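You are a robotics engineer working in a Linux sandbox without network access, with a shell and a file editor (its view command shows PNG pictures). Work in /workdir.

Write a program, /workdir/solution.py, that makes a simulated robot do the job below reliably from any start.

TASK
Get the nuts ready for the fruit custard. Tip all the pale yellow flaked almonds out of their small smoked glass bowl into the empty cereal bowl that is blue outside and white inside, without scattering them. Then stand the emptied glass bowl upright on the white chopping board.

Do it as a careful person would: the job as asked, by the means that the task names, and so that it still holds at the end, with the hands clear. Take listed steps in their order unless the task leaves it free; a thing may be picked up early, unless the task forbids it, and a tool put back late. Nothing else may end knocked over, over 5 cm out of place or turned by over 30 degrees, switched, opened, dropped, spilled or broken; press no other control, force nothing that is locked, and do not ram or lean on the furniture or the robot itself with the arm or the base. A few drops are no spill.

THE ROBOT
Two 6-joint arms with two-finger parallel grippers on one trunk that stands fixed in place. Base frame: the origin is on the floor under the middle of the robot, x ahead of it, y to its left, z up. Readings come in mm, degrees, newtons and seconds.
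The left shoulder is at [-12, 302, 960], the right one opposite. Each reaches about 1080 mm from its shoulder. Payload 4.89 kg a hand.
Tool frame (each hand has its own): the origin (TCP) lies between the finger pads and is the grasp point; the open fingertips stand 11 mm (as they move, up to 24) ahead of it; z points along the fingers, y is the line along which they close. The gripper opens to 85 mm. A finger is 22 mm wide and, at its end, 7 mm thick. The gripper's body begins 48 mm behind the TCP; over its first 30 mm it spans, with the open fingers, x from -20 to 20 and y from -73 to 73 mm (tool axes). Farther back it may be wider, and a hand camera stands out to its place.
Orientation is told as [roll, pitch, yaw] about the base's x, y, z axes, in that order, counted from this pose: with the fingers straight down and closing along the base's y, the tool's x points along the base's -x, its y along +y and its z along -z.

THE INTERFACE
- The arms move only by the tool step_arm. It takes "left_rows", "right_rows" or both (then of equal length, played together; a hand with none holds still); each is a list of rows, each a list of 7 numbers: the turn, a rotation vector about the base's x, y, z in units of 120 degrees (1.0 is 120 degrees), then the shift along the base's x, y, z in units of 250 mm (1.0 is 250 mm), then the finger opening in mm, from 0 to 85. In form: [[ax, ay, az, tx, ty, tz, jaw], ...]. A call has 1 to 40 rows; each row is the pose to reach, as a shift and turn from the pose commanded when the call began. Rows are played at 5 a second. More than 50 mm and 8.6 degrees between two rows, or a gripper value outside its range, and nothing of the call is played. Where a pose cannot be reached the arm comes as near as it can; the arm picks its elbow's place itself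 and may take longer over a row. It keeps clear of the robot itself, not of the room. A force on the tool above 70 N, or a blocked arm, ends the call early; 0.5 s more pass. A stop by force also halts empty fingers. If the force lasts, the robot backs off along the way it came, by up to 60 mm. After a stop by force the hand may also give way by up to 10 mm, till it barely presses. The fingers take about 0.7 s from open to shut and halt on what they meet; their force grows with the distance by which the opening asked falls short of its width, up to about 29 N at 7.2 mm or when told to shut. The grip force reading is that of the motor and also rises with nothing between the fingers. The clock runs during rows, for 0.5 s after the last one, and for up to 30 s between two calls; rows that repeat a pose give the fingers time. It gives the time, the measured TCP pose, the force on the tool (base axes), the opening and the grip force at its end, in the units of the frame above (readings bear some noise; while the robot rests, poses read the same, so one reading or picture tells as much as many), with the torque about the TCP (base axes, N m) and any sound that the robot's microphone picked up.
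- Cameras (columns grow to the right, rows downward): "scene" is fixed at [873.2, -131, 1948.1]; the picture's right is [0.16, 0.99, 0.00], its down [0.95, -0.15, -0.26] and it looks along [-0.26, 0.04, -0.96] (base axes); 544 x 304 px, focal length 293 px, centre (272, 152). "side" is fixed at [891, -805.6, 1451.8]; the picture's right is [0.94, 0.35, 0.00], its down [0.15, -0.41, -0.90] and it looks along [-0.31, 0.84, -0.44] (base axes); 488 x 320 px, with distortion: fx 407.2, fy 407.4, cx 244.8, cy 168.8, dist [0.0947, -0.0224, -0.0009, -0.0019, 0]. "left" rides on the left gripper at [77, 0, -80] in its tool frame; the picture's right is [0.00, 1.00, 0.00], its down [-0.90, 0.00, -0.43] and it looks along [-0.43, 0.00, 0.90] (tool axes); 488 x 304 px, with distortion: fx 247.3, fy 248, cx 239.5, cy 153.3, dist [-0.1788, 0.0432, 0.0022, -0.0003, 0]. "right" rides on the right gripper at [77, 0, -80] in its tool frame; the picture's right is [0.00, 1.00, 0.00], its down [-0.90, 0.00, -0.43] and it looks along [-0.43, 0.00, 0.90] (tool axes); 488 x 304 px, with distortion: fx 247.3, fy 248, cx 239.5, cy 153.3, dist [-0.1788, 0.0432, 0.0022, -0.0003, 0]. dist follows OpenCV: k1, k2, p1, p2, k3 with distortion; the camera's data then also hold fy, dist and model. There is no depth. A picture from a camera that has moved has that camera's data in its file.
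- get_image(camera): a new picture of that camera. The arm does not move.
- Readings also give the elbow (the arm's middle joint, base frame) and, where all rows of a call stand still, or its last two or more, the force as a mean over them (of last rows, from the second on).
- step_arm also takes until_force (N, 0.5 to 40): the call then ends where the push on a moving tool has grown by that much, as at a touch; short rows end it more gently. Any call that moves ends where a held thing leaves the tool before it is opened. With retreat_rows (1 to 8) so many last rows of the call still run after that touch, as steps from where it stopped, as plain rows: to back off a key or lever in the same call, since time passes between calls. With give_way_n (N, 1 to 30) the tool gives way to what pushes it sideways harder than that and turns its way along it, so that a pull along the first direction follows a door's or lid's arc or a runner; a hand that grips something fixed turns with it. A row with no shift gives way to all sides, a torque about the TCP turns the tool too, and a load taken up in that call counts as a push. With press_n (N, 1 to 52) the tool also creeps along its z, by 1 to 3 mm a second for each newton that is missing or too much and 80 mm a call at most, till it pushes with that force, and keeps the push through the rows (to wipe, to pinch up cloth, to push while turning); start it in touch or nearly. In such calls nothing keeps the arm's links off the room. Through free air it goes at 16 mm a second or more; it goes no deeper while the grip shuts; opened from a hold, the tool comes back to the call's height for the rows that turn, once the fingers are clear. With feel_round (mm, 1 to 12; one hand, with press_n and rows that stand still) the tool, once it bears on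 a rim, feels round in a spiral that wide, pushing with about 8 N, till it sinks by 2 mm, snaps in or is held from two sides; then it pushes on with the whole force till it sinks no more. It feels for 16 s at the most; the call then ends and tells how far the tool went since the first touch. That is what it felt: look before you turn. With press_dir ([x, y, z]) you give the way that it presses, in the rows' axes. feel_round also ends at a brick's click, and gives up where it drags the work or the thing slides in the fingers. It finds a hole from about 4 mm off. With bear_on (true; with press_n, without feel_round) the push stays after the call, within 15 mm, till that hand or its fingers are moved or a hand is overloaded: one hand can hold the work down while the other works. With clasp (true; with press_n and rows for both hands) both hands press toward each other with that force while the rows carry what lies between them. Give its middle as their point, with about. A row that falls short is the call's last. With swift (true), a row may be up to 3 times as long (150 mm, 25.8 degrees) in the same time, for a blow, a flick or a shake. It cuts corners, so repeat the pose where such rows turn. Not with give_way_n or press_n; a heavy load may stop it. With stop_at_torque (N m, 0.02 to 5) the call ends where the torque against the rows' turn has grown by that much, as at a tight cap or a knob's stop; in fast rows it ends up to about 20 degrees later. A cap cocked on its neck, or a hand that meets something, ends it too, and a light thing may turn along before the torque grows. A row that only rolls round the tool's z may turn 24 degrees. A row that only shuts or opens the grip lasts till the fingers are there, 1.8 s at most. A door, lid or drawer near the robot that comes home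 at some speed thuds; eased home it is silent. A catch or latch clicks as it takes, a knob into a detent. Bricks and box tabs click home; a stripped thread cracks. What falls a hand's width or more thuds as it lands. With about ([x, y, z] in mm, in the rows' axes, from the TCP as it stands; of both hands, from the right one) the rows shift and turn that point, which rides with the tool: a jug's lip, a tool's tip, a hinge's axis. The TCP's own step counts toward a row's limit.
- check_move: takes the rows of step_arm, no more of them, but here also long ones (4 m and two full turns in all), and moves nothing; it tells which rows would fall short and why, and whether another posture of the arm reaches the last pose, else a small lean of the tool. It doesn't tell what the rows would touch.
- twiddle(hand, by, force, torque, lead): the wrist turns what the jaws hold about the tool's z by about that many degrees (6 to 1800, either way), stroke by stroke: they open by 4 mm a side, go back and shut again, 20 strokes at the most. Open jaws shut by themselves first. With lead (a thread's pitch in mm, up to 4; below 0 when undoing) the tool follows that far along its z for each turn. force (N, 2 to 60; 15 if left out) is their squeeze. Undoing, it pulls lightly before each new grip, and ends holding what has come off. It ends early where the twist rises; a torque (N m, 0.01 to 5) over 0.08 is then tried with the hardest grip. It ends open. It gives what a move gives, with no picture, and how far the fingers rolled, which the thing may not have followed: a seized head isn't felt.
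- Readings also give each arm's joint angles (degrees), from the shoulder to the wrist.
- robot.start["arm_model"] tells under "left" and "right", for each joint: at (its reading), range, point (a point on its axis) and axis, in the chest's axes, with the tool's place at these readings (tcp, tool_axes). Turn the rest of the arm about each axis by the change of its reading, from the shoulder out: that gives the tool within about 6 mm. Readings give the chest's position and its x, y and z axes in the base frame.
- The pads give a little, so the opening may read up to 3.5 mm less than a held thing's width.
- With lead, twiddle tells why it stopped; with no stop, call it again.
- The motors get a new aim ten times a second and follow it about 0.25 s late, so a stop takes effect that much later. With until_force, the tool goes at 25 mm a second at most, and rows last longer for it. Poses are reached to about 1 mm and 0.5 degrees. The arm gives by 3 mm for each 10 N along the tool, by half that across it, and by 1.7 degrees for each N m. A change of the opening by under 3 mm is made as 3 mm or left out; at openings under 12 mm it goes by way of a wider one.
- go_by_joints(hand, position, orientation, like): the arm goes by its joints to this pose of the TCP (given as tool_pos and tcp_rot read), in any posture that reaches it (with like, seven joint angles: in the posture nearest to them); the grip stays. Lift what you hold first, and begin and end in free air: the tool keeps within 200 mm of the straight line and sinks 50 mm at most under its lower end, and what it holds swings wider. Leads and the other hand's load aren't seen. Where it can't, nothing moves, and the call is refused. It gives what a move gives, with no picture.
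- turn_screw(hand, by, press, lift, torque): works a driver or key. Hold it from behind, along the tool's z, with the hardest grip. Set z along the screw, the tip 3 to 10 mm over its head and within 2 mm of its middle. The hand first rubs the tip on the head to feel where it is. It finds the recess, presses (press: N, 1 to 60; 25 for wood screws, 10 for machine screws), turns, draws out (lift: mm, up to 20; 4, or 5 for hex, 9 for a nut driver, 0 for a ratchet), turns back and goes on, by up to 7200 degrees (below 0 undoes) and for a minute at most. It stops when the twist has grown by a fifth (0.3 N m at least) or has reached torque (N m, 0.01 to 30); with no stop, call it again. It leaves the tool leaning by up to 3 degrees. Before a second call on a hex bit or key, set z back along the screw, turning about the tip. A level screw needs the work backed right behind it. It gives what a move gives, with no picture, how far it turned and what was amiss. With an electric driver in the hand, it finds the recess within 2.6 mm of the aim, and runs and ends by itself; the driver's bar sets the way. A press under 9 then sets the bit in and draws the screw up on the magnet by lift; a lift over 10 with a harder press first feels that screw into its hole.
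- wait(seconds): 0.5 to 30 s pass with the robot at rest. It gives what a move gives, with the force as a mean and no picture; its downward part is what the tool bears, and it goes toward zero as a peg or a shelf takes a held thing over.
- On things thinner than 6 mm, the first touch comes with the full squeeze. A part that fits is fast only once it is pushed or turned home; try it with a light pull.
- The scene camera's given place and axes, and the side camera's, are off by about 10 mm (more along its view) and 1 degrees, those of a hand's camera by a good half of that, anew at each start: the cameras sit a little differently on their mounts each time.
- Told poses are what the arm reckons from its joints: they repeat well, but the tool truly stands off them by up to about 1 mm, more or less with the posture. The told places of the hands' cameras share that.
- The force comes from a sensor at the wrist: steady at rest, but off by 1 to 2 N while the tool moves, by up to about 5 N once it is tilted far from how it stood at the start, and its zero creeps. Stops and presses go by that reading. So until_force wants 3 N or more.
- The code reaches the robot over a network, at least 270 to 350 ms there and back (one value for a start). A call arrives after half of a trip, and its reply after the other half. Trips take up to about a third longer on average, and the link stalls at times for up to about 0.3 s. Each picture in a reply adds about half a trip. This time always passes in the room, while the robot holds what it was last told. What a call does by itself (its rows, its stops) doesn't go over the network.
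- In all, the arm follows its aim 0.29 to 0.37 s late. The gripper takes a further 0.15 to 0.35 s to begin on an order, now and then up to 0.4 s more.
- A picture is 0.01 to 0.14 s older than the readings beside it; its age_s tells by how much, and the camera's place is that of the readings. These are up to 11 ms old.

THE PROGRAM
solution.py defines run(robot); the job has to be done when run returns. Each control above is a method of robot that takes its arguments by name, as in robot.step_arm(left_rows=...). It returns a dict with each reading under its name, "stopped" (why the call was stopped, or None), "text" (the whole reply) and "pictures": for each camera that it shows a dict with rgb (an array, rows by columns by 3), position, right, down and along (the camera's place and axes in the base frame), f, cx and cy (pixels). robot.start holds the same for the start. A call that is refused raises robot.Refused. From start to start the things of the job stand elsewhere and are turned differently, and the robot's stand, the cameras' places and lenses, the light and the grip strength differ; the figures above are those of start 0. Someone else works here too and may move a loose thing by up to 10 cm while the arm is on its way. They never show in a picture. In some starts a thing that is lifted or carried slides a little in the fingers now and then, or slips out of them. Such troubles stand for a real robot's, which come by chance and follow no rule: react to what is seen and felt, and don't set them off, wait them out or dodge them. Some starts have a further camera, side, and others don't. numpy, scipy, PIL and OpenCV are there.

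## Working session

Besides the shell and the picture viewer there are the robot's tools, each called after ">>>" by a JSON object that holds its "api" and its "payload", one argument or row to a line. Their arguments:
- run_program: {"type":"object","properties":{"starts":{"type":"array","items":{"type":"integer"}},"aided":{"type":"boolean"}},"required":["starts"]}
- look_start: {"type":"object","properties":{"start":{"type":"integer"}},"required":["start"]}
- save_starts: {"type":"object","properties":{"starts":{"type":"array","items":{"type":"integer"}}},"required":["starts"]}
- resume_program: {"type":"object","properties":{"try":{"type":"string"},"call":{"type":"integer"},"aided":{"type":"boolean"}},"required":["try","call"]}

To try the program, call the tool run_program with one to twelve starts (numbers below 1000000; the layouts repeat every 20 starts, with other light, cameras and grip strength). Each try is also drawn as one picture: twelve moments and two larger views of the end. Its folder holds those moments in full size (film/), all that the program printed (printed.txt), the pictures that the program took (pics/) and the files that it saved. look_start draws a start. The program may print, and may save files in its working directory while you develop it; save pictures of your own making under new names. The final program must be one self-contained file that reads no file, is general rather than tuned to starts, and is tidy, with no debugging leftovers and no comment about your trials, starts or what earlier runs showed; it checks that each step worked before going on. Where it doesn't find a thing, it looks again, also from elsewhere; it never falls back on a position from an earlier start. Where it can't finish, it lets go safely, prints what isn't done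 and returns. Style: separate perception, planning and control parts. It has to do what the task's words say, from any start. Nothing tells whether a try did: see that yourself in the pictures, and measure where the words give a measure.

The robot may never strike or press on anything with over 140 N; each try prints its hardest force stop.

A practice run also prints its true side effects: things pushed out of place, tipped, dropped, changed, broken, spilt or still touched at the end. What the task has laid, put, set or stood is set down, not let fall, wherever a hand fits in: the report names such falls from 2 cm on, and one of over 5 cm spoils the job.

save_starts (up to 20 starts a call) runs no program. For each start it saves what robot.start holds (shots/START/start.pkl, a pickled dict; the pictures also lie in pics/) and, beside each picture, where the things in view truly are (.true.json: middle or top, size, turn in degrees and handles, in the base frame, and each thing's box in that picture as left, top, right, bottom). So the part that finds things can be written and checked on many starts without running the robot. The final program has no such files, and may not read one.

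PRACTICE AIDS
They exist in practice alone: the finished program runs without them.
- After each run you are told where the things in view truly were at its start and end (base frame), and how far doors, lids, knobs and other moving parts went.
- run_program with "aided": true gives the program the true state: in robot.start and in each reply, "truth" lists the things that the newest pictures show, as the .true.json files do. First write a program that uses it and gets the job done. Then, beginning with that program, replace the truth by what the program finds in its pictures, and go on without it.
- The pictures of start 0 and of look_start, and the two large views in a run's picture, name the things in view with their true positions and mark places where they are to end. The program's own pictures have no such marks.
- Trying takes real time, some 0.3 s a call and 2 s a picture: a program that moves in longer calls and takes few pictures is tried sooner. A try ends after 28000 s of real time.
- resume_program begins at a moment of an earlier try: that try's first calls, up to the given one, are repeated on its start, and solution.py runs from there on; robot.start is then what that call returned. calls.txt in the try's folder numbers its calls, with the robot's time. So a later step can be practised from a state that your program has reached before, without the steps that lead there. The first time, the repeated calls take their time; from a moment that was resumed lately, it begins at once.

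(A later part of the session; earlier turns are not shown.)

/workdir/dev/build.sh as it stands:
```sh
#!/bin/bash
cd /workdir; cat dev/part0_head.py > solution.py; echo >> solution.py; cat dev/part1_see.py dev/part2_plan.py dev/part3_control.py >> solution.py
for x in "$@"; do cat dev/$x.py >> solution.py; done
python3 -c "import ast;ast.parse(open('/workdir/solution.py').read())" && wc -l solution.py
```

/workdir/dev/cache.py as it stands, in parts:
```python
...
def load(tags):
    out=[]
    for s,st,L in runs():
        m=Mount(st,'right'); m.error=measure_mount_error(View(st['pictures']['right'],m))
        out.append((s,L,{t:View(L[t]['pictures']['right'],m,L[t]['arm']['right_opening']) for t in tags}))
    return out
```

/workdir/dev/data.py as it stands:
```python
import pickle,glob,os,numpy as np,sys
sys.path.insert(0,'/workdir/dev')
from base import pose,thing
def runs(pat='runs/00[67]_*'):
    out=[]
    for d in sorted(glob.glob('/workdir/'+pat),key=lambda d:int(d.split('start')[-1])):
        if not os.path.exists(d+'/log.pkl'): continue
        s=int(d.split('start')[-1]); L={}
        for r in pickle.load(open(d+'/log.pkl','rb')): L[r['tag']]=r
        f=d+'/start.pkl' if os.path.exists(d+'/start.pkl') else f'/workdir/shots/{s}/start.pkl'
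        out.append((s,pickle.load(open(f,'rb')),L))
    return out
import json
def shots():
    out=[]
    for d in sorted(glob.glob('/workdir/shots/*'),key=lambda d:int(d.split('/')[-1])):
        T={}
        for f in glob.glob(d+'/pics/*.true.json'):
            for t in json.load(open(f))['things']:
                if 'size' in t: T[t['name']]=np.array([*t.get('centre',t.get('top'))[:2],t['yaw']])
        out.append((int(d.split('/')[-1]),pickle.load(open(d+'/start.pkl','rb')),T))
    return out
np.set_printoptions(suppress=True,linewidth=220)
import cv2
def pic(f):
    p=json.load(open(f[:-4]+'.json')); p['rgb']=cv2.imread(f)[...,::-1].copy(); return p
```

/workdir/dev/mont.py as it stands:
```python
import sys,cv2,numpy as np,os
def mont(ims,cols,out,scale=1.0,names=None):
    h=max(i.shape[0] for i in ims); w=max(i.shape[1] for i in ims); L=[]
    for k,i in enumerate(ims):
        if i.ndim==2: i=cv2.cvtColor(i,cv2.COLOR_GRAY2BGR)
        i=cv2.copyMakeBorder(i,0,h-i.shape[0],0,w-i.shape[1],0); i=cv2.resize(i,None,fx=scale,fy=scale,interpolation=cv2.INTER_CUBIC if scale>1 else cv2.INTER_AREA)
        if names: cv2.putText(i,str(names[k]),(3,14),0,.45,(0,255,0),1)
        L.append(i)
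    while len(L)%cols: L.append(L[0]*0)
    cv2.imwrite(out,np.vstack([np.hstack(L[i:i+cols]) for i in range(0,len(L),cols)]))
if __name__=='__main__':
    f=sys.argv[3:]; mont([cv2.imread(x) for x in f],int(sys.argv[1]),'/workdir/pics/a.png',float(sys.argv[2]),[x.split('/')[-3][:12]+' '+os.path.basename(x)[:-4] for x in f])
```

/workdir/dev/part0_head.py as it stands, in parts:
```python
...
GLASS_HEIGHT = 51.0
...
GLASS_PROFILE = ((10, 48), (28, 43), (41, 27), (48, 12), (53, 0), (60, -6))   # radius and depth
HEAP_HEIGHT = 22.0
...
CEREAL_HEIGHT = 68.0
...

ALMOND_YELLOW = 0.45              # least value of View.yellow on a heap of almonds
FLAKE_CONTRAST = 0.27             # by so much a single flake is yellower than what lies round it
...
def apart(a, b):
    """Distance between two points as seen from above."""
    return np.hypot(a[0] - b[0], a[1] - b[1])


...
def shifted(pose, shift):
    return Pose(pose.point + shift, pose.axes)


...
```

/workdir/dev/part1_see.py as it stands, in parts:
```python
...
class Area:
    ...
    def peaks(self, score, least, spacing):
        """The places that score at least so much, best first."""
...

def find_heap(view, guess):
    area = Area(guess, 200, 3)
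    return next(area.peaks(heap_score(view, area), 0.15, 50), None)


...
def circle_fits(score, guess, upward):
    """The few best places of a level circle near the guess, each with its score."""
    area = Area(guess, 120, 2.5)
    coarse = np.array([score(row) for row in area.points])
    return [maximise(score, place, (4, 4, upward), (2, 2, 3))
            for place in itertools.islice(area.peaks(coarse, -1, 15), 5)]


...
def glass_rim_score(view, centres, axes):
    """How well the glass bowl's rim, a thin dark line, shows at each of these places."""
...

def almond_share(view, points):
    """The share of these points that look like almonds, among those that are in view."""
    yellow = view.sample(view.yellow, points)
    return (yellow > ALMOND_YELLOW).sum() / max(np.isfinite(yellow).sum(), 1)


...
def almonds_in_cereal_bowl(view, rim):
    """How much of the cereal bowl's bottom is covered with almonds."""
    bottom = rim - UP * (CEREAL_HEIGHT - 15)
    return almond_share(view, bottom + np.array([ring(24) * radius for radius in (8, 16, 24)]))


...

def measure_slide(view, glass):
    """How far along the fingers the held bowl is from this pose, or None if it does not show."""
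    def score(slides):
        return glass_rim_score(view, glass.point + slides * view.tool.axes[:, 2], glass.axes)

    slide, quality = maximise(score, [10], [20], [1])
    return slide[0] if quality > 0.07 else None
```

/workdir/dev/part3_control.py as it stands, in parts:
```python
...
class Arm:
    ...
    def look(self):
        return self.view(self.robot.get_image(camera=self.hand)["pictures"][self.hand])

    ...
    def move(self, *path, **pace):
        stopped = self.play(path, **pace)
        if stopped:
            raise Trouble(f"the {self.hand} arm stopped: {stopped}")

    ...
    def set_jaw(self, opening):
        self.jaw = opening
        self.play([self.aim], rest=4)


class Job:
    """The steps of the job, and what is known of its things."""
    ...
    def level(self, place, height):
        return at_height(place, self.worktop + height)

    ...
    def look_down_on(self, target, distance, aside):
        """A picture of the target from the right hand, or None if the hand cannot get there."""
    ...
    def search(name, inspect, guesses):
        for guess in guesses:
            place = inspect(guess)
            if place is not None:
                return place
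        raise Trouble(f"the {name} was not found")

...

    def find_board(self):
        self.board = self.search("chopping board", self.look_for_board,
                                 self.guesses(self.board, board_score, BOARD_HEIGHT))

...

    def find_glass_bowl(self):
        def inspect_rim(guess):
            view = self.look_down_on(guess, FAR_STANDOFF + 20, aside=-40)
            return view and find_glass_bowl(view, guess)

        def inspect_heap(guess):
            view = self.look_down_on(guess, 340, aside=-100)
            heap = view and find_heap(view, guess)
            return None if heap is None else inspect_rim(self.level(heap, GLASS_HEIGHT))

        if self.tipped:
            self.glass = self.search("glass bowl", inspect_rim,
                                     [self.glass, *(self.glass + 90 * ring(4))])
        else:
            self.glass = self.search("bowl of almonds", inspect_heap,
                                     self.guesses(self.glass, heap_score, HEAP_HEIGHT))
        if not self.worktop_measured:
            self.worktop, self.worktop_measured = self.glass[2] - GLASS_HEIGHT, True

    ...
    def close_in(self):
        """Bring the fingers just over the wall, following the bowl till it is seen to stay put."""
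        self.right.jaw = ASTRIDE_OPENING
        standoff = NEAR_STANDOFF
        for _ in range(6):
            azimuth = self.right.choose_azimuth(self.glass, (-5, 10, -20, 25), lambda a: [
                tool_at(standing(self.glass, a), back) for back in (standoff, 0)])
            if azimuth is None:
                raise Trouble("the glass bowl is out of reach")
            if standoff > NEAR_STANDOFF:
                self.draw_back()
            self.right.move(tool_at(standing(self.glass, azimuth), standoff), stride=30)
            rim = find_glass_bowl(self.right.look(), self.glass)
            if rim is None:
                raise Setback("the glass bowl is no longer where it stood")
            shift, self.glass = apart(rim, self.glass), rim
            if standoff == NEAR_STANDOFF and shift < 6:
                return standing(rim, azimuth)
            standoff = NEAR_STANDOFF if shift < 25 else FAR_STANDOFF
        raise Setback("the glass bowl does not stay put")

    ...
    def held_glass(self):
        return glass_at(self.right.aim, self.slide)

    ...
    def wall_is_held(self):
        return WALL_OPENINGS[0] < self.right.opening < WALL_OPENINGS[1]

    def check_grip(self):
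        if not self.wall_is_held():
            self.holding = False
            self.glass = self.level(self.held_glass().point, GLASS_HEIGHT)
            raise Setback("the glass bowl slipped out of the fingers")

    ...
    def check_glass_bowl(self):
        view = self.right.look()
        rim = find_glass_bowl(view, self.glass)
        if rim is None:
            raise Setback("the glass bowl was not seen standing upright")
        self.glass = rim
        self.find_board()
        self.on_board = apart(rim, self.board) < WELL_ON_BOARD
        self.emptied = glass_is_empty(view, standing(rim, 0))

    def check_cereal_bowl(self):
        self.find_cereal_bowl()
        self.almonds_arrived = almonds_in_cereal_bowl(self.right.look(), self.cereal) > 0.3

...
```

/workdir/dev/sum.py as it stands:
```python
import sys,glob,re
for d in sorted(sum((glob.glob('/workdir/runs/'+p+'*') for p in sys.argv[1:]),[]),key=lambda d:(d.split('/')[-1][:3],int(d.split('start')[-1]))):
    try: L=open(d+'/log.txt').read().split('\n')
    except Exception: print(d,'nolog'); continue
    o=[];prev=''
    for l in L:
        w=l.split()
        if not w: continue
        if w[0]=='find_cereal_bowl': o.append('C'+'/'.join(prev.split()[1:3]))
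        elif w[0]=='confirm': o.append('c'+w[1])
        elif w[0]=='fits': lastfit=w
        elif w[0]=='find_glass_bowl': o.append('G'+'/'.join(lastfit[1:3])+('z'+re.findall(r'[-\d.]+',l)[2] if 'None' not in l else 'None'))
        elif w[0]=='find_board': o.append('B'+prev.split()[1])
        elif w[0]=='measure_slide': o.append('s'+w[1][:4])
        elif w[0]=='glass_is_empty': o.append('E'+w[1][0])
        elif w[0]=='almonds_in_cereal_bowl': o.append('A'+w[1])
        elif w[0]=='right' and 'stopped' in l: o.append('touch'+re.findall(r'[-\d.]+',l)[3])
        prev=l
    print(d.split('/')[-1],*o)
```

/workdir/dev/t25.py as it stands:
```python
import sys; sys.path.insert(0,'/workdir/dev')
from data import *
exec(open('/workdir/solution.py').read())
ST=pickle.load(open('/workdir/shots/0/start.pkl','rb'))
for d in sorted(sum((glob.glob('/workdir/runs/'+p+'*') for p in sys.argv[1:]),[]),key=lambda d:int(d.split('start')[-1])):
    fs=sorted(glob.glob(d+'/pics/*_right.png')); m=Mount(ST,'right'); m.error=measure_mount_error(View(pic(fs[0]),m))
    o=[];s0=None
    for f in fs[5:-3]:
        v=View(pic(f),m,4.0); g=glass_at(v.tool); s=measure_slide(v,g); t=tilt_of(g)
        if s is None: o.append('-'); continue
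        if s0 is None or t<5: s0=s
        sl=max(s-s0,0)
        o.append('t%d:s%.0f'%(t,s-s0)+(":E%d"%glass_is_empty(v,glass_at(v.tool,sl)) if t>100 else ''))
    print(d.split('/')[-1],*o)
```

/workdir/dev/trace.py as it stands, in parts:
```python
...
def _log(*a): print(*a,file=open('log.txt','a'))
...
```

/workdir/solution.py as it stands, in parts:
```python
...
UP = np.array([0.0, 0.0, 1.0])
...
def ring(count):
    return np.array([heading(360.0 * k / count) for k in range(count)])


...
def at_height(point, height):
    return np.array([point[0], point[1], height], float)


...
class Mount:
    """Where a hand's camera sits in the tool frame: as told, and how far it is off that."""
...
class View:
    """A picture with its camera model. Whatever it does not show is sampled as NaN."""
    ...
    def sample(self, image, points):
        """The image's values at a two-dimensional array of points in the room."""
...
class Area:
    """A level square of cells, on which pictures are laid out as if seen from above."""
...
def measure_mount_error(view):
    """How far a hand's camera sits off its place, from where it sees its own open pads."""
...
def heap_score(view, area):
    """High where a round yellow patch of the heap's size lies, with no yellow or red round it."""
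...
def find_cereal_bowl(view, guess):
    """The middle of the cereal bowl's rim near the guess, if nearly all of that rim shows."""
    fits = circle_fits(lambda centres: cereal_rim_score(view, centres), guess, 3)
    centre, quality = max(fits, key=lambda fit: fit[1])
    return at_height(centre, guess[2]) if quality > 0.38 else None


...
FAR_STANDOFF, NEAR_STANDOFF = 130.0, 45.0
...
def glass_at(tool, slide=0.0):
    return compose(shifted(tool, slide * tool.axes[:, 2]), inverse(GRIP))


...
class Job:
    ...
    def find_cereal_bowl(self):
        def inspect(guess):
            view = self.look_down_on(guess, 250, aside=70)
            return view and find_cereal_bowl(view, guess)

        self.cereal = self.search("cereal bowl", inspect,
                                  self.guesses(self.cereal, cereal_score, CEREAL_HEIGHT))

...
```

View /workdir/pics/b.png

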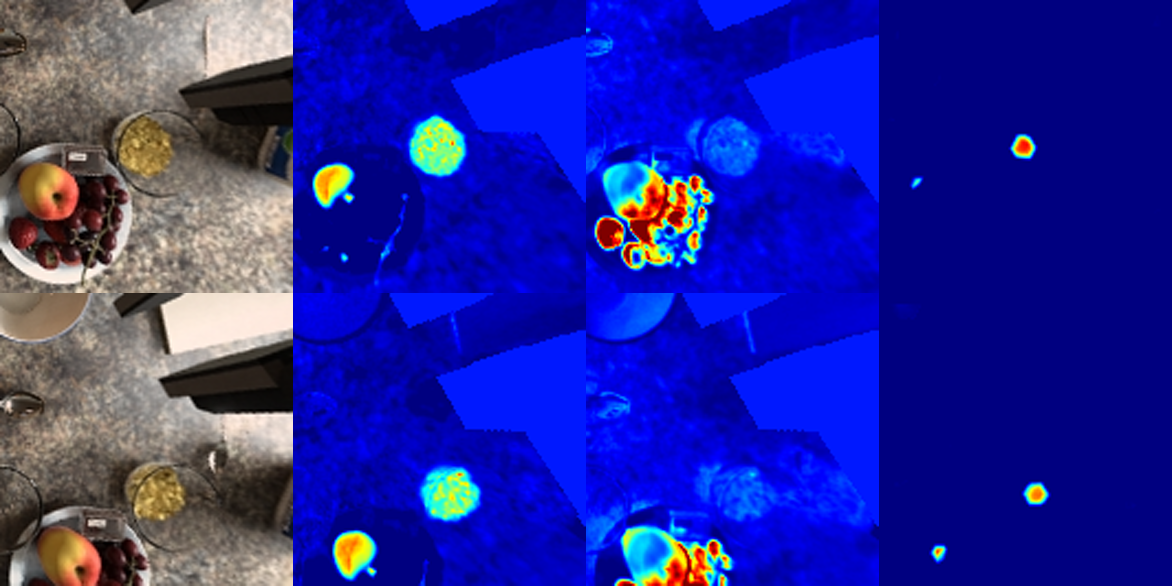

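```bash
cd /workdir && cat > dev/t29.py <<'E'
import sys; sys.path.insert(0,'/workdir/dev')
from data import *
exec(open('/workdir/solution.py').read())
cv2.setNumThreads(1)
ST=pickle.load(open('/workdir/shots/0/start.pkl','rb'))
def ym(v,mid):
    y=v.sample(v.yellow,mid+np.array([ring(24)*r for r in (8,16,24)])); return float(np.nanmedian(y)),float(np.isfinite(y).mean())
def one(d):
    fs=sorted(glob.glob(d+'/pics/*_right.png')); m=Mount(ST,'right'); m.error=measure_mount_error(View(pic(fs[0]),m))
    g=glass_at(View(pic(fs[5]),m,4).tool).point; o=[]
    if abs(g[2]-951)>6: return None
    for f,op in ((fs[3],85),(fs[4],24),(fs[5],4)):
        o.append(ym(View(pic(f),m,op),g-UP*29))
    v=View(pic(fs[2]),m,85); A=Area(g-UP*29,200,3); s=heap_score(v,A); dd=np.linalg.norm(A.points-(g-UP*29),axis=2)
    o.append((s[dd<30].max(),s[dd>50].max()))
    v=View(pic(fs[-1]),m,30); v0=View(pic(fs[1]),m,85)
    t=v.tool; guess=t.point+t.axes@[-250/3,70,250]; c=find_cereal_bowl(v,at_height(guess,968))
    o.append((ym(v,c-UP*53)[0],ym(v0,c-UP*53)[0]) if c is not None else (np.nan,np.nan))
    return o
from multiprocessing import Pool
ds=[d for p in ('011','012','013','017','025','028','029','030') for d in sorted(glob.glob('/workdir/runs/'+p+'*')) if '012_start51' not in d]
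R=np.array([r for r in Pool(8).map(one,ds) if r]); print(len(R),len(ds))
for k,n in enumerate(('far (median, seen)','near','gripped','heap score (true, other)','cereal (full, empty)')):
    print(n,np.nanpercentile(R[:,k,0],(0,5,50,100)).round(2),np.nanpercentile(R[:,k,1],(0,5,50,95,100)).round(2))
d='/workdir/runs/031_start1003'; fs=sorted(glob.glob(d+'/pics/*_right.png')); m=Mount(ST,'right'); m.error=measure_mount_error(View(pic(fs[0]),m))
for k,op in (('051',24),('054',24),('059',4)): print(k,ym(View(pic(d+'/pics/%s_right.png'%k),m,op),np.array([859.5,-341,920.5])))
E
python3 dev/t29.py
```

```text
75 75
far (median, seen) [0.43 0.46 0.53 0.59] [1. 1. 1. 1. 1.]
near [0.45 0.49 0.55 0.61] [0.93 0.94 0.97 1.   1.  ]
gripped [0.46 0.47 0.53 0.6 ] [0.72 0.74 0.82 0.89 0.9 ]
heap score (true, other) [0.4  0.41 0.45 0.52] [0.15 0.2  0.25 0.33 0.36]
cereal (full, empty) [0.48 0.5  0.57 0.65] [-0.03  0.02  0.09  0.14  0.16]
051 (0.056471362709999084, 1.0)
054 (0.05842525511980057, 0.9583333333333334)
059 (0.058494966477155685, 0.7777777777777778)
```

```bash
cd /workdir && python3 - <<'E'
def rep(p,a,b,n=1):
    s=open(p).read(); assert s.count(a)==n,(a,s.count(a)); open(p,'w').write(s.replace(a,b))
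def span(p,a,b):
    s=open(p).read(); i=s.index(a); return s[i:s.index(b,i)]
P0,P1,P3='dev/part0_head.py','dev/part1_see.py','dev/part3_control.py'
rep(P0,span(P0,"ALMOND_YELLOW =","UP = "),'''# Values of View.yellow.
ALMOND_YELLOW = 0.45              # nothing but almonds and fruit reads higher
PLAIN_YELLOW = 0.3                # an empty bowl reads lower, whatever the colour cast
FLAKE_CONTRAST = 0.27             # a single flake reads at least so much over what lies round it

''')
rep(P1,span(P1,"def find_heap(view","def find_board("),'''def find_heaps(view, guess):
    """What looks like the heap of almonds, nearest to the guess first. Fruit may be among it."""
    area = Area(guess, 200, 3)
    heaps = itertools.islice(area.peaks(heap_score(view, area), 0.15, 50), 3)
    return sorted(heaps, key=lambda heap: apart(heap, guess))


''')
rep(P1,span(P1,"def almond_share(","def measure_slide("),'''def holds_almonds(view, rim, depth):
    """Whether a heap of almonds shows at this depth under the middle of a bowl's rim."""
    points = rim - UP * depth + np.array([ring(24) * radius for radius in (8, 16, 24)])
    yellow = view.sample(view.yellow, points)
    return (yellow > PLAIN_YELLOW).sum() > np.isfinite(yellow).sum() / 2


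def glass_is_empty(view, glass):
    """Whether not even one flake shows in the glass bowl or on its lip."""
    profile = np.linspace(GLASS_PROFILE[:-1], GLASS_PROFILE[1:], 6, endpoint=False).reshape(-1, 2)
    face = np.array([ring(120) * radius - UP * depth for radius, depth in profile])
    yellow = view.sample(view.unmasked_yellow, glass.point + face @ glass.axes.T)
    usual, most = np.percentile(np.nan_to_num(yellow), (80, 99.9))
    return most < min(ALMOND_YELLOW, usual + FLAKE_CONTRAST)


def find_glass_bowl(view, guess, filled):
    """The middle of an upright glass bowl's rim near the guess, or None.

    Blur makes the rim faint, so it is judged against the chance fits of the same picture.
    Other glass bowls have a like rim: while ours is filled, the almonds must show in it.
    """
    fits = circle_fits(lambda centres: glass_rim_score(view, centres, np.eye(3)), guess, 12)
    fits.sort(key=lambda fit: fit[1], reverse=True)
    rims = [centre for centre, quality in fits if quality > max(0.1, 3 * fits[-1][1])]
    if filled:
        rims = [rim for rim in rims if holds_almonds(view, rim, GLASS_HEIGHT - HEAP_HEIGHT)]
    return rims[0] if rims else None


''')
rep(P3,span(P3,"    def find_glass_bowl(self):","        if not self.worktop_measured:"),'''    def heaps(self):
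        for guess in self.guesses(self.glass, heap_score, HEAP_HEIGHT):
            view = self.look_down_on(guess, 340, aside=-100)
            if view is not None:
                yield from (self.level(heap, GLASS_HEIGHT) for heap in find_heaps(view, guess))

    def find_glass_bowl(self):
        def inspect(guess):
            view = self.look_down_on(guess, FAR_STANDOFF + 20, aside=-40)
            return view and find_glass_bowl(view, guess, filled=not self.tipped)

        guesses = [self.glass, *(self.glass + 90 * ring(4))] if self.tipped else self.heaps()
        self.glass = self.search("glass bowl", inspect, guesses)
''')
rep(P3,"rim = find_glass_bowl(self.right.look(), self.glass)","rim = find_glass_bowl(self.right.look(), self.glass, filled=not self.tipped)")
rep(P3,"rim = find_glass_bowl(view, self.glass)","rim = find_glass_bowl(view, self.glass, filled=False)")
rep(P3,'''        if not self.wall_is_held():
            self.holding = False
            self.glass = self.level(self.held_glass().point, GLASS_HEIGHT)
''','''        """The arm stops late, so a bowl that is lost near its last place is sought there."""
        if not self.wall_is_held():
            self.holding = False
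            if apart(self.held_glass().point, self.glass) > 200:
                self.glass = self.level(self.held_glass().point, GLASS_HEIGHT)
''')
rep(P3,"self.almonds_arrived = almonds_in_cereal_bowl(self.right.look(), self.cereal) > 0.3","self.almonds_arrived = holds_almonds(self.right.look(), self.cereal, CEREAL_HEIGHT - 15)")
rep('dev/trace.py',"find_heap ","find_heaps ")
rep('dev/trace.py',"almonds_in_cereal_bowl","holds_almonds")
rep('dev/sum.py',"elif w[0]=='almonds_in_cereal_bowl': o.append('A'+w[1])","elif w[0]=='holds_almonds': o.append('A'+w[1][0])")
E
dev/build.sh; awk 'length>100{print FNR": "length}' solution.py; grep -n "almond_share\|inner_face\|find_heap(" solution.py
cat > dev/t30.py <<'E'
import sys; sys.path.insert(0,'/workdir/dev')
from data import *
exec(open('/workdir/solution.py').read())
cv2.setNumThreads(1)
ST=pickle.load(open('/workdir/shots/0/start.pkl','rb'))
def one(d):
    fs=sorted(glob.glob(d+'/pics/*_right.png')); m=Mount(ST,'right'); m.error=measure_mount_error(View(pic(fs[0]),m))
    g=glass_at(View(pic(fs[5]),m,4).tool).point
    h=find_heaps(View(pic(fs[2]),m,85),g-UP*29+[20,-15,0])
    o=[apart(h[0],g)]
    for f,op in ((fs[3],85),(fs[4],24)):
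        r=find_glass_bowl(View(pic(f),m,op),at_height(h[0],951),True); o.append(99 if r is None else apart(r,g))
    return o
from multiprocessing import Pool
ds=[d for p in ('011','012','013','017','025','028','029','030') for d in sorted(glob.glob('/workdir/runs/'+p+'*')) if '012_start51' not in d]
R=np.array(Pool(8).map(one,ds)); print(len(R),R.max(0))
d='/workdir/runs/031_start1003'; fs=sorted(glob.glob(d+'/pics/*_right.png')); m=Mount(ST,'right'); m.error=measure_mount_error(View(pic(fs[0]),m))
V=lambda k,op:View(pic(d+'/pics/%s_right.png'%k),m,op)
print(find_heaps(V('049',24),np.array([781,-135,922.])))
print(find_glass_bowl(V('051',24),np.array([932.6,-254,951]),True),find_glass_bowl(V('054',24),np.array([859,-341,951.]),True))
E
python3 dev/t30.py
```

```text
996 solution.py
75 [13.45362405  2.92617498  1.67705098]
[array([ 859., -117.,  922.]), array([ 934., -255.,  922.])]
None None
```

```bash
cd /workdir && cat > dev/fault5.py <<'E'

# ---- dev: the wall is lost just after the first lift-off and the arm runs on; wrong candidates first
_carry=Job.carry; _c=[0]
def carry(s,path,rest=1):
    _c[0]+=1
    if _c[0]==1:
        a=s.right; a.move(shifted(a.aim,UP*8)); a.set_jaw(16); a.move(shifted(a.aim,-45*a.aim.axes[:,2])); a.set_jaw(0)
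        a.move(shifted(a.aim,UP*45),shifted(a.aim,np.array([-90,-25,45.]))); _log('FAULT lost'); s.check_grip()
    _carry(s,path,rest)
Job.carry=carry
_fh=find_heaps
def find_heaps(v,g): return _fh(v,g)[::-1]
E
dev/build.sh trace fault5
```

```text
1039 solution.py
```

>>> {"api": "run_program", "payload": {
  "starts": [1003,6,13]
}}

```text
start 1003: the program ran to its end; ended at 120 s after 49 calls; force stops 0; side effects: none; picture: runs/032_start1003/film.png
truly, at the start (base frame, mm): smoked glass bowl middle [889.0, -108.0, 926.0], turned -90.0 degrees; cereal bowl middle [575.0, -307.0, 934.0], turned 137.0 degrees; chopping board top [540.0, 35.0, 912.0], turned -78.0 degrees; chopping board middle [540.0, 35.0, 906.0], turned -78.0 degrees; lid middle [888.0, 118.0, 1139.0], turned -24.0 degrees; kitchen scale tare button middle [758.0, 239.0, 919.0], slid to -0.0 (shut 0.0, open 2.0)
truly, at the end (base frame, mm): smoked glass bowl middle [539.0, 38.0, 938.0], turned -93.0 degrees; cereal bowl middle [575.0, -307.0, 934.0], turned 137.0 degrees; chopping board top [540.0, 35.0, 912.0], turned -79.0 degrees; spoon middle [732.0, -365.0, 909.0], turned 85.0 degrees; fluted glass bowl middle [859.0, -343.0, 928.0], turned -90.0 degrees; fluted glass bowl middle [900.0, -475.0, 928.0], turned -83.0 degrees
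truly, parts that move: kitchen scale tare button slides from 0 (shut) to 2 (open) mm: -0 at the start, -0 to -0 on the way, -0 at the end; top counter drawer slides from 0 (shut) to 475 (open) mm: 0 at the start, 0 to 0 on the way, 0 at the end
Trying again: the glass bowl slipped out of the fingers.
Done: the almonds are in the cereal bowl and the glass bowl stands on the board.

start 6: the program ran to its end; ended at 119 s after 49 calls; force stops 0; side effects: none; picture: runs/032_start6/film.png
truly, at the start (base frame, mm): smoked glass bowl middle [839.0, -58.0, 926.0], turned -90.0 degrees; cereal bowl middle [494.0, -102.0, 934.0], turned -167.0 degrees; chopping board top [525.0, 170.0, 912.0], turned -90.0 degrees; chopping board middle [525.0, 170.0, 906.0], turned -90.0 degrees
truly, at the end (base frame, mm): smoked glass bowl middle [523.0, 170.0, 938.0], turned -88.0 degrees; cereal bowl middle [494.0, -102.0, 934.0], turned -167.0 degrees; chopping board top [525.0, 170.0, 912.0], turned -90.0 degrees; spoon middle [682.0, -315.0, 909.0], turned 85.0 degrees; fluted glass bowl middle [809.0, -293.0, 928.0], turned -90.0 degrees; saffron box lid middle [847.0, -149.0, 930.0], turned -92.0 degrees; teaspoon middle [718.0, 35.0, 907.0], turned -10.0 degrees; saffron box middle [846.0, -148.0, 925.0], turned -92.0 degrees; apple middle [880.0, -202.0, 944.0], turned -90.0 degrees
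truly, parts that move: top counter drawer slides from 0 (shut) to 475 (open) mm: 0 at the start, 0 to 0 on the way, 0 at the end; kitchen scale tare button slides from 0 (shut) to 2 (open) mm: -0 at the start, -0 to -0 on the way, -0 at the end
Trying again: the glass bowl slipped out of the fingers.
Done: the almonds are in the cereal bowl and the glass bowl stands on the board.

start 13: the program ran to its end; ended at 122 s after 49 calls; force stops 0; side effects: none; picture: runs/032_start13/film.png
truly, at the start (base frame, mm): smoked glass bowl middle [939.0, -158.0, 926.0], turned -90.0 degrees; cereal bowl middle [633.0, -227.0, 934.0], turned 75.0 degrees; chopping board top [603.0, 159.0, 912.0], turned 77.0 degrees; chopping board middle [603.0, 159.0, 906.0], turned 77.0 degrees
truly, at the end (base frame, mm): smoked glass bowl middle [603.0, 159.0, 938.0], turned -93.0 degrees; cereal bowl middle [633.0, -227.0, 934.0], turned 75.0 degrees; chopping board top [603.0, 159.0, 912.0], turned 77.0 degrees; spoon middle [782.0, -415.0, 909.0], turned 85.0 degrees; fluted glass bowl middle [909.0, -393.0, 928.0], turned -90.0 degrees; saffron box lid middle [947.0, -249.0, 930.0], turned -92.0 degrees; saffron box middle [946.0, -248.0, 925.0], turned -92.0 degrees; apple middle [980.0, -302.0, 944.0], turned -90.0 degrees; teaspoon middle [818.0, -65.0, 907.0], turned -10.0 degrees; grape middle [1009.0, -252.0, 958.0], turned -90.0 degrees; grape middle [985.0, -234.0, 933.0], turned -90.0 degrees
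truly, parts that move: top counter drawer slides from 0 (shut) to 475 (open) mm: 0 at the start, 0 to 0 on the way, 0 at the end; kitchen scale tare button slides from 0 (shut) to 2 (open) mm: -0 at the start, -0 to -0 on the way, -0 at the end
Trying again: the glass bowl slipped out of the fingers.
Done: the almonds are in the cereal bowl and the glass bowl stands on the board.
```

```bash
cd /workdir && python3 dev/sum.py 032 | sed -E 's/ [BC][0-9.]+(\/[0-9.]+)?//g'; dev/build.sh; cp dev/part*.py solution.py dev/v5/; md5sum solution.py; sed -n '1,50p' solution.py; sed -n '/^    def tip_part_way/,/^    def stand_on_board/p' solution.py
```

```text
032_start6 AF G0.39/0.03None AT G0.36/0.09z952.5 AT G0.43/0.09z950.6 s3.37 AF G0.39/0.05None AT AF G0.36/0.10z951.8 AT G0.42/0.11z951.4 s4.87 s11.8 c0.44 s12.2 ET touch971.5 G0.54/0.04z963.4 ET AT
032_start13 AF G0.44/0.04None AT G0.38/0.08z950.6 AT G0.39/0.09z949.9 s0.62 AF G0.44/0.04None AT G0.38/0.09z950.6 AT G0.40/0.11z950.2 s2.12 s0.37 c0.44 s0.37 ET touch964.1 G0.55/0.06z962.2 ET AT
032_start1003 AF G0.62/0.10None AT G0.57/0.10z950.2 AT G0.47/0.11z950.2 s0.00 AF G0.61/0.05None AT G0.55/0.10z951. AT G0.48/0.11z950.2 s-0.1 s-0.2 c0.45 s-0.7 ET touch964.6 G0.69/0.07z962.2 ET AT
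996 solution.py
aace3adf391132b3eb0df34b088bc2d2  solution.py
"""Tip the flaked almonds into the cereal bowl, then stand their glass bowl on the chopping board.

The glass bowl is wider than the jaws, so the right hand pinches its wall and tips it over the
opposite lip. Lengths are in mm and angles in degrees, in the base frame unless said otherwise.
"""
import itertools
from collections import namedtuple

import cv2
import numpy as np
from scipy.spatial.transform import Rotation

# The things of the job. The glass bowl is measured at the dark line that shows along its rim.
GLASS_RADIUS = 54.0
GLASS_HEIGHT = 51.0
GLASS_WALL_LEAN = 17.0            # of the wall below the rim, from the vertical
GLASS_PROFILE = ((10, 48), (28, 43), (41, 27), (48, 12), (53, 0), (60, -6))   # radius and depth
HEAP_HEIGHT = 22.0
CEREAL_RADIUS = 74.0
CEREAL_HEIGHT = 68.0
BOARD_SIZE = (300.0, 200.0)
BOARD_HEIGHT = 12.0
USUAL_WORKTOP = 900.0             # only seeds the search: the height is then measured
WORKSPACE_MIDDLE, WORKSPACE_REACH = (650.0, 0.0), 600.0

# The hand, in its tool frame.
FULL_OPENING = 85.0
FINGER_WIDTH = 22.0
PAD_LENGTH = 37.5
TIP_OPEN, TIP_SHUT = 11.0, 24.0

# Values of View.yellow.
ALMOND_YELLOW = 0.45              # nothing but almonds and fruit reads higher
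PLAIN_YELLOW = 0.3                # an empty bowl reads lower, whatever the colour cast
FLAKE_CONTRAST = 0.27             # a single flake reads at least so much over what lies round it

UP = np.array([0.0, 0.0, 1.0])
LEFT = np.array([0.0, 1.0, 0.0])
FINGERS_DOWN = np.diag([-1.0, 1.0, -1.0])

Pose = namedtuple("Pose", "point axes")


class Trouble(Exception):
    """The job cannot go on."""


class Setback(Trouble):
    """A step has failed, but the hand is empty and can fetch the glass bowl again."""

    def tip_part_way(self):
        """Tip the glass bowl a little and look for the cereal bowl below. Returns the azimuth."""
        rim = self.level(self.cereal, CEREAL_HEIGHT)
        azimuth = self.right.choose_azimuth(
            rim, (-80, -70, -90, -60, -100, -50),
            lambda a: self.tool_path(self.way_up() + tipping(rim, a, 0, FULL_TILT, 20)))
        if azimuth is None:
            raise Trouble("the arm cannot tip the glass bowl over the cereal bowl")
        self.carry(self.way_up() + tipping(rim, azimuth, 0, CHECK_TILT, 6.5))
        seen = confirm_cereal_bowl(self.look_at_hold(), rim)
        if self.slide > LONG_SLIDE and not self.grip_renewed:
            self.put_back()
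            self.grip_renewed = True
            raise Setback("the glass bowl has slid too far in the fingers to be tipped")
        if seen is None and not self.cereal_stays_put:
            self.put_back()
            self.find_cereal_bowl()
            self.cereal_stays_put = apart(self.cereal, rim) < 10
            raise Setback("the cereal bowl was not seen where it had stood")
        self.cereal = rim if seen is None else seen
        return azimuth

    def pour(self):
        azimuth = self.tip_part_way()
        self.tipped = True
        self.carry(tipping(self.cereal, azimuth, CHECK_TILT, 65, 4)
                   + tipping(self.cereal, azimuth, 65, FULL_TILT, 2.2), rest=2)
        for flicks in range(FLICKS + 1):
            if flicks:
                self.flick()
            self.emptied = glass_is_empty(self.look_at_hold(), self.held_glass())
            if self.emptied or self.slide > LONG_SLIDE:
                break

    def stand_on_board(self):
```

>>> {"api": "run_program", "payload": {
  "starts": [2006,2007,2008,2009,2010,2011,2012,2013,2014,2015,2016,2017]
}}

```text
start 2006: the program ran to its end; ended at 89 s after 28 calls; force stops 0; side effects: none; picture: runs/033_start2006/film.png
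truly, at the start (base frame, mm): smoked glass bowl middle [839.0, -58.0, 926.0], turned -90.0 degrees; cereal bowl middle [494.0, -102.0, 934.0], turned -167.0 degrees; chopping board top [525.0, 170.0, 912.0], turned -90.0 degrees; chopping board middle [525.0, 170.0, 906.0], turned -90.0 degrees
truly, at the end (base frame, mm): smoked glass bowl middle [517.0, 178.0, 938.0], turned -87.0 degrees; cereal bowl middle [494.0, -102.0, 934.0], turned -167.0 degrees; chopping board top [525.0, 170.0, 912.0], turned -90.0 degrees; spoon middle [682.0, -315.0, 909.0], turned 85.0 degrees; fluted glass bowl middle [809.0, -293.0, 928.0], turned -90.0 degrees; saffron box lid middle [847.0, -149.0, 930.0], turned -92.0 degrees; teaspoon middle [718.0, 35.0, 907.0], turned -10.0 degrees; saffron box middle [846.0, -148.0, 925.0], turned -92.0 degrees; apple middle [880.0, -202.0, 944.0], turned -90.0 degrees
truly, parts that move: top counter drawer slides from 0 (shut) to 475 (open) mm: 0 at the start, 0 to 0 on the way, 0 at the end; kitchen scale tare button slides from 0 (shut) to 2 (open) mm: -0 at the start, -0 to -0 on the way, -0 at the end
Done: the almonds are in the cereal bowl and the glass bowl stands on the board.

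start 2007: the program ran to its end; ended at 89 s after 28 calls; force stops 0; side effects: none; picture: runs/033_start2007/film.png
truly, at the start (base frame, mm): smoked glass bowl middle [889.0, -109.0, 926.0], turned -90.0 degrees; cereal bowl middle [506.0, -146.0, 934.0], turned -81.0 degrees; chopping board top [575.0, 120.0, 912.0], turned -90.0 degrees; chopping board middle [575.0, 120.0, 906.0], turned -90.0 degrees
truly, at the end (base frame, mm): smoked glass bowl middle [572.0, 121.0, 938.0], turned -89.0 degrees; cereal bowl middle [506.0, -146.0, 934.0], turned -81.0 degrees; chopping board top [575.0, 120.0, 912.0], turned -90.0 degrees; spoon middle [732.0, -365.0, 909.0], turned 85.0 degrees
truly, parts that move: top counter drawer slides from 0 (shut) to 475 (open) mm: 0 at the start, 0 to 0 on the way, 0 at the end; kitchen scale tare button slides from 0 (shut) to 2 (open) mm: -0 at the start, -0 to -0 on the way, -0 at the end
Done: the almonds are in the cereal bowl and the glass bowl stands on the board.

start 2008: the program ran to its end; ended at 123 s after 45 calls; force stops 0; side effects: none; picture: runs/033_start2008/film.png
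truly, at the start (base frame, mm): smoked glass bowl middle [889.0, -108.0, 926.0], turned -90.0 degrees; cereal bowl middle [540.0, -134.0, 934.0], turned -83.0 degrees; chopping board top [537.0, 215.0, 912.0], turned -86.0 degrees; chopping board middle [537.0, 215.0, 906.0], turned -86.0 degrees
truly, at the end (base frame, mm): smoked glass bowl middle [537.0, 219.0, 938.0], turned -87.0 degrees; cereal bowl middle [540.0, -134.0, 934.0], turned -83.0 degrees; chopping board top [537.0, 215.0, 912.0], turned -86.0 degrees; spoon middle [732.0, -365.0, 909.0], turned 85.0 degrees; teaspoon middle [768.0, -15.0, 907.0], turned -10.0 degrees; fluted glass bowl middle [859.0, -343.0, 928.0], turned -90.0 degrees; saffron box lid middle [897.0, -199.0, 930.0], turned -92.0 degrees; saffron box middle [896.0, -198.0, 925.0], turned -92.0 degrees; chopping board middle [537.0, 215.0, 906.0], turned -86.0 degrees
truly, parts that move: top counter drawer slides from 0 (shut) to 475 (open) mm: 0 at the start, 0 to 0 on the way, 0 at the end; kitchen scale tare button slides from 0 (shut) to 2 (open) mm: -0 at the start, -0 to -0 on the way, -0 at the end
Trying again: the glass bowl has slid too far in the fingers to be tipped.
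Done: the almonds are in the cereal bowl and the glass bowl stands on the board.

start 2009: the program ran to its end; ended at 88 s after 28 calls; force stops 0; side effects: none; picture: runs/033_start2009/film.png
truly, at the start (base frame, mm): smoked glass bowl middle [939.0, -158.0, 926.0], turned -90.0 degrees; cereal bowl middle [545.0, -138.0, 934.0], turned 178.0 degrees; chopping board top [615.0, 138.0, 912.0], turned -83.0 degrees; chopping board middle [615.0, 138.0, 906.0], turned -83.0 degrees
truly, at the end (base frame, mm): smoked glass bowl middle [610.0, 140.0, 938.0], turned -86.0 degrees; cereal bowl middle [545.0, -138.0, 934.0], turned 178.0 degrees; chopping board top [615.0, 138.0, 912.0], turned -83.0 degrees; spoon middle [782.0, -415.0, 909.0], turned 85.0 degrees; teaspoon middle [818.0, -65.0, 907.0], turned -10.0 degrees
truly, parts that move: kitchen scale tare button slides from 0 (shut) to 2 (open) mm: -0 at the start, -0 to -0 on the way, -0 at the end; top counter drawer slides from 0 (shut) to 475 (open) mm: 0 at the start, 0 to 0 on the way, 0 at the end
Done: the almonds are in the cereal bowl and the glass bowl stands on the board.

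start 2010: the program ran to its end; ended at 89 s after 28 calls; force stops 0; side effects: none; picture: runs/033_start2010/film.png
truly, at the start (base frame, mm): smoked glass bowl middle [939.0, -158.0, 926.0], turned -90.0 degrees; cereal bowl middle [641.0, -316.0, 934.0], turned -14.0 degrees; chopping board top [583.0, 223.0, 912.0], turned 79.0 degrees; chopping board middle [583.0, 223.0, 906.0], turned 79.0 degrees
truly, at the end (base frame, mm): smoked glass bowl middle [585.0, 225.0, 938.0], turned -87.0 degrees; cereal bowl middle [641.0, -316.0, 934.0], turned -14.0 degrees; chopping board top [583.0, 223.0, 912.0], turned 79.0 degrees; spoon middle [782.0, -415.0, 909.0], turned 85.0 degrees; fluted glass bowl middle [909.0, -393.0, 928.0], turned -90.0 degrees; fluted glass bowl middle [950.0, -525.0, 928.0], turned -83.0 degrees; saffron box lid middle [947.0, -249.0, 930.0], turned -92.0 degrees
truly, parts that move: top counter drawer slides from 0 (shut) to 475 (open) mm: 0 at the start, 0 to 0 on the way, 0 at the end; kitchen scale tare button slides from 0 (shut) to 2 (open) mm: -0 at the start, -0 to -0 on the way, -0 at the end
Done: the almonds are in the cereal bowl and the glass bowl stands on the board.

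start 2011: the program ran to its end; ended at 90 s after 28 calls; force stops 0; side effects: none; picture: runs/033_start2011/film.png
truly, at the start (base frame, mm): smoked glass bowl middle [839.0, -158.0, 926.0], turned -90.0 degrees; cereal bowl middle [505.0, -244.0, 934.0], turned 159.0 degrees; chopping board top [472.0, 232.0, 912.0], turned 93.0 degrees; chopping board middle [472.0, 232.0, 906.0], turned 93.0 degrees
truly, at the end (base frame, mm): smoked glass bowl middle [470.0, 234.0, 938.0], turned -75.0 degrees; cereal bowl middle [505.0, -244.0, 934.0], turned 159.0 degrees; chopping board top [472.0, 232.0, 912.0], turned 93.0 degrees; spoon middle [682.0, -415.0, 909.0], turned 85.0 degrees; fluted glass bowl middle [809.0, -393.0, 928.0], turned -90.0 degrees; chopping board middle [472.0, 232.0, 906.0], turned 93.0 degrees; saffron box lid middle [847.0, -249.0, 930.0], turned -92.0 degrees; saffron box middle [846.0, -248.0, 925.0], turned -92.0 degrees
truly, parts that move: top counter drawer slides from 0 (shut) to 475 (open) mm: 0 at the start, 0 to 0 on the way, 0 at the end; kitchen scale tare button slides from 0 (shut) to 2 (open) mm: -0 at the start, -0 to -0 on the way, -0 at the end
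Done: the almonds are in the cereal bowl and the glass bowl stands on the board.

start 2012: the program ran to its end; ended at 92 s after 30 calls; force stops 0; side effects: none; picture: runs/033_start2012/film.png
truly, at the start (base frame, mm): smoked glass bowl middle [889.0, -158.0, 926.0], turned -90.0 degrees; cereal bowl middle [585.0, -387.0, 934.0], turned 68.0 degrees; chopping board top [528.0, 82.0, 912.0], turned 96.0 degrees; chopping board middle [528.0, 82.0, 906.0], turned 96.0 degrees; spoon middle [732.0, -415.0, 909.0], turned 85.0 degrees
truly, at the end (base frame, mm): smoked glass bowl middle [526.0, 84.0, 938.0], turned -85.0 degrees; cereal bowl middle [585.0, -387.0, 934.0], turned 68.0 degrees; chopping board top [528.0, 82.0, 912.0], turned 96.0 degrees; spoon middle [732.0, -415.0, 909.0], turned 85.0 degrees; fluted glass bowl middle [859.0, -393.0, 928.0], turned -90.0 degrees; whisk middle [775.0, -680.0, 927.0], turned 86.0 degrees; fluted glass bowl middle [900.0, -525.0, 928.0], turned -83.0 degrees
truly, parts that move: top counter drawer slides from 0 (shut) to 475 (open) mm: 0 at the start, 0 to 0 on the way, 0 at the end; kitchen scale tare button slides from 0 (shut) to 2 (open) mm: -0 at the start, -0 to -0 on the way, -0 at the end
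Done: the almonds are in the cereal bowl and the glass bowl stands on the board.

start 2013: the program ran to its end; ended at 91 s after 28 calls; force stops 0; side effects: none; picture: runs/033_start2013/film.png
truly, at the start (base frame, mm): smoked glass bowl middle [939.0, -158.0, 926.0], turned -90.0 degrees; cereal bowl middle [633.0, -227.0, 934.0], turned 75.0 degrees; chopping board top [603.0, 159.0, 912.0], turned 77.0 degrees; chopping board middle [603.0, 159.0, 906.0], turned 77.0 degrees
truly, at the end (base frame, mm): smoked glass bowl middle [610.0, 158.0, 938.0], turned -85.0 degrees; cereal bowl middle [633.0, -227.0, 934.0], turned 75.0 degrees; chopping board top [603.0, 159.0, 912.0], turned 77.0 degrees; spoon middle [782.0, -415.0, 909.0], turned 85.0 degrees; fluted glass bowl middle [909.0, -393.0, 928.0], turned -90.0 degrees; saffron box lid middle [947.0, -249.0, 930.0], turned -92.0 degrees; saffron box middle [946.0, -248.0, 925.0], turned -92.0 degrees; apple middle [980.0, -302.0, 944.0], turned -90.0 degrees; teaspoon middle [818.0, -65.0, 907.0], turned -10.0 degrees
truly, parts that move: top counter drawer slides from 0 (shut) to 475 (open) mm: 0 at the start, 0 to 0 on the way, 0 at the end; kitchen scale tare button slides from 0 (shut) to 2 (open) mm: -0 at the start, -0 to -0 on the way, -0 at the end
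Done: the almonds are in the cereal bowl and the glass bowl stands on the board.

start 2014: the program ran to its end; ended at 92 s after 28 calls; force stops 0; side effects: none; picture: runs/033_start2014/film.png
truly, at the start (base frame, mm): smoked glass bowl middle [889.0, -108.0, 926.0], turned -90.0 degrees; cereal bowl middle [611.0, -360.0, 934.0], turned 1.0 degrees; chopping board top [553.0, 139.0, 912.0], turned -97.0 degrees; chopping board middle [553.0, 139.0, 906.0], turned -97.0 degrees
truly, at the end (base frame, mm): smoked glass bowl middle [559.0, 137.0, 938.0], turned -88.0 degrees; cereal bowl middle [611.0, -360.0, 934.0], turned 1.0 degrees; chopping board top [553.0, 139.0, 912.0], turned -97.0 degrees; spoon middle [732.0, -365.0, 909.0], turned 85.0 degrees; fluted glass bowl middle [859.0, -343.0, 928.0], turned -90.0 degrees; whisk middle [775.0, -630.0, 927.0], turned 86.0 degrees; fluted glass bowl middle [900.0, -475.0, 928.0], turned -83.0 degrees
truly, parts that move: top counter drawer slides from 0 (shut) to 475 (open) mm: 0 at the start, 0 to 0 on the way, 0 at the end; kitchen scale tare button slides from 0 (shut) to 2 (open) mm: -0 at the start, -0 to -0 on the way, -0 at the end
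Done: the almonds are in the cereal bowl and the glass bowl stands on the board.

start 2015: the program ran to its end; ended at 93 s after 30 calls; force stops 0; side effects: none; picture: runs/033_start2015/film.png
truly, at the start (base frame, mm): smoked glass bowl middle [839.0, -109.0, 926.0], turned -90.0 degrees; cereal bowl middle [521.0, -225.0, 934.0], turned -142.0 degrees; chopping board top [506.0, 133.0, 912.0], turned 83.0 degrees; chopping board middle [506.0, 133.0, 906.0], turned 83.0 degrees; lid middle [838.0, 118.0, 1139.0], turned -24.0 degrees; kitchen scale tare button middle [708.0, 239.0, 919.0], slid to -0.0 (shut 0.0, open 2.0); milk bottle middle [838.0, 118.0, 1021.0], turned -24.0 degrees; teaspoon middle [718.0, -15.0, 907.0], turned -10.0 degrees
truly, at the end (base frame, mm): smoked glass bowl middle [511.0, 124.0, 938.0], turned -89.0 degrees; cereal bowl middle [521.0, -225.0, 934.0], turned -142.0 degrees; chopping board top [506.0, 133.0, 912.0], turned 83.0 degrees; spoon middle [682.0, -365.0, 909.0], turned 85.0 degrees; fluted glass bowl middle [809.0, -344.0, 928.0], turned -90.0 degrees; saffron box lid middle [847.0, -199.0, 930.0], turned -92.0 degrees; saffron box middle [846.0, -198.0, 925.0], turned -92.0 degrees; apple middle [880.0, -253.0, 944.0], turned -90.0 degrees
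truly, parts that move: kitchen scale tare button slides from 0 (shut) to 2 (open) mm: -0 at the start, -0 to -0 on the way, -0 at the end; top counter drawer slides from 0 (shut) to 475 (open) mm: 0 at the start, 0 to 0 on the way, 0 at the end
Done: the almonds are in the cereal bowl and the glass bowl stands on the board.

start 2016: the program ran to its end; ended at 93 s after 30 calls; force stops 0; side effects: none; picture: runs/033_start2016/film.png
truly, at the start (base frame, mm): smoked glass bowl middle [889.0, -108.0, 926.0], turned -90.0 degrees; cereal bowl middle [541.0, -294.0, 934.0], turned 51.0 degrees; chopping board top [575.0, 120.0, 912.0], turned -90.0 degrees; chopping board middle [575.0, 120.0, 906.0], turned -90.0 degrees; lid middle [888.0, 118.0, 1139.0], turned -24.0 degrees; kitchen scale tare button middle [758.0, 239.0, 919.0], slid to -0.0 (shut 0.0, open 2.0)
truly, at the end (base frame, mm): smoked glass bowl middle [568.0, 125.0, 938.0], turned -88.0 degrees; cereal bowl middle [541.0, -294.0, 934.0], turned 50.0 degrees; chopping board top [575.0, 120.0, 912.0], turned -90.0 degrees; spoon middle [732.0, -365.0, 909.0], turned 85.0 degrees; fluted glass bowl middle [859.0, -343.0, 928.0], turned -90.0 degrees
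truly, parts that move: kitchen scale tare button slides from 0 (shut) to 2 (open) mm: -0 at the start, -0 to -0 on the way, -0 at the end; top counter drawer slides from 0 (shut) to 475 (open) mm: 0 at the start, 0 to 0 on the way, 0 at the end
Done: the almonds are in the cereal bowl and the glass bowl stands on the board.

start 2017: the program ran to its end; ended at 87 s after 28 calls; force stops 0; side effects: none; picture: runs/033_start2017/film.png
truly, at the start (base frame, mm): smoked glass bowl middle [889.0, -108.0, 926.0], turned -90.0 degrees; cereal bowl middle [572.0, -174.0, 934.0], turned 86.0 degrees; chopping board top [575.0, 120.0, 912.0], turned -90.0 degrees; chopping board middle [575.0, 120.0, 906.0], turned -90.0 degrees
truly, at the end (base frame, mm): smoked glass bowl middle [574.0, 121.0, 938.0], turned -92.0 degrees; cereal bowl middle [572.0, -174.0, 934.0], turned 86.0 degrees; chopping board top [575.0, 120.0, 912.0], turned -90.0 degrees; spoon middle [732.0, -365.0, 909.0], turned 85.0 degrees; fluted glass bowl middle [859.0, -343.0, 928.0], turned -90.0 degrees; saffron box lid middle [897.0, -199.0, 930.0], turned -92.0 degrees; saffron box middle [896.0, -198.0, 925.0], turned -92.0 degrees; apple middle [930.0, -252.0, 944.0], turned -90.0 degrees; teaspoon middle [768.0, -15.0, 907.0], turned -10.0 degrees
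truly, parts that move: top counter drawer slides from 0 (shut) to 475 (open) mm: 0 at the start, 0 to 0 on the way, 0 at the end; kitchen scale tare button slides from 0 (shut) to 2 (open) mm: -0 at the start, -0 to -0 on the way, -0 at the end
Done: the almonds are in the cereal bowl and the glass bowl stands on the board.
```

```bash
cd /workdir && python3 dev/t25.py 033; cat > dev/ends2.py <<'E'
import sys,glob,cv2; sys.path.insert(0,'/workdir/dev')
from mont import mont
ims=[];n=[]
for d in sorted(sum((glob.glob('/workdir/runs/'+p+'*') for p in sys.argv[1:]),[]),key=lambda d:int(d.split('start')[-1])):
    f=sorted(glob.glob(d+'/pics/*_right.png')); k=d.split('start')[-1]
    ims+= [cv2.imread(f[-1])[50:250, 190:390], cv2.imread(f[-3])[30:230, 110:310]]; n+=[k,k]
mont(ims,8,"/workdir/pics/a.png",1.0,n)
E
python3 dev/ends2.py 033
```

```text
033_start2006 t0:s0 t24:s12 t123:s15:E1
033_start2007 t0:s0 t24:s0 t124:s-0:E1
033_start2008 t0:s0 t24:s14 - - - t0:s0 t24:s9 t123:s8:E1
033_start2009 t0:s0 t24:s-1 t124:s-1:E1
033_start2010 t0:s0 t24:s2 t124:s3:E1
033_start2011 t0:s0 t25:s-1 t123:s-2:E1
033_start2012 t0:s0 t25:s-2 t123:s-2:E0 t123:s-3:E1
033_start2013 t0:s0 t25:s-1 t123:s-1:E1
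033_start2014 t0:s0 t25:s-1 t123:s-2:E1
033_start2015 t0:s0 t25:s4 t123:s12:E0 t123:s16:E1
033_start2016 t0:s0 t24:s1 t124:s0:E0 t124:s0:E1
033_start2017 t0:s0 t24:s3 t124:s9:E1
```

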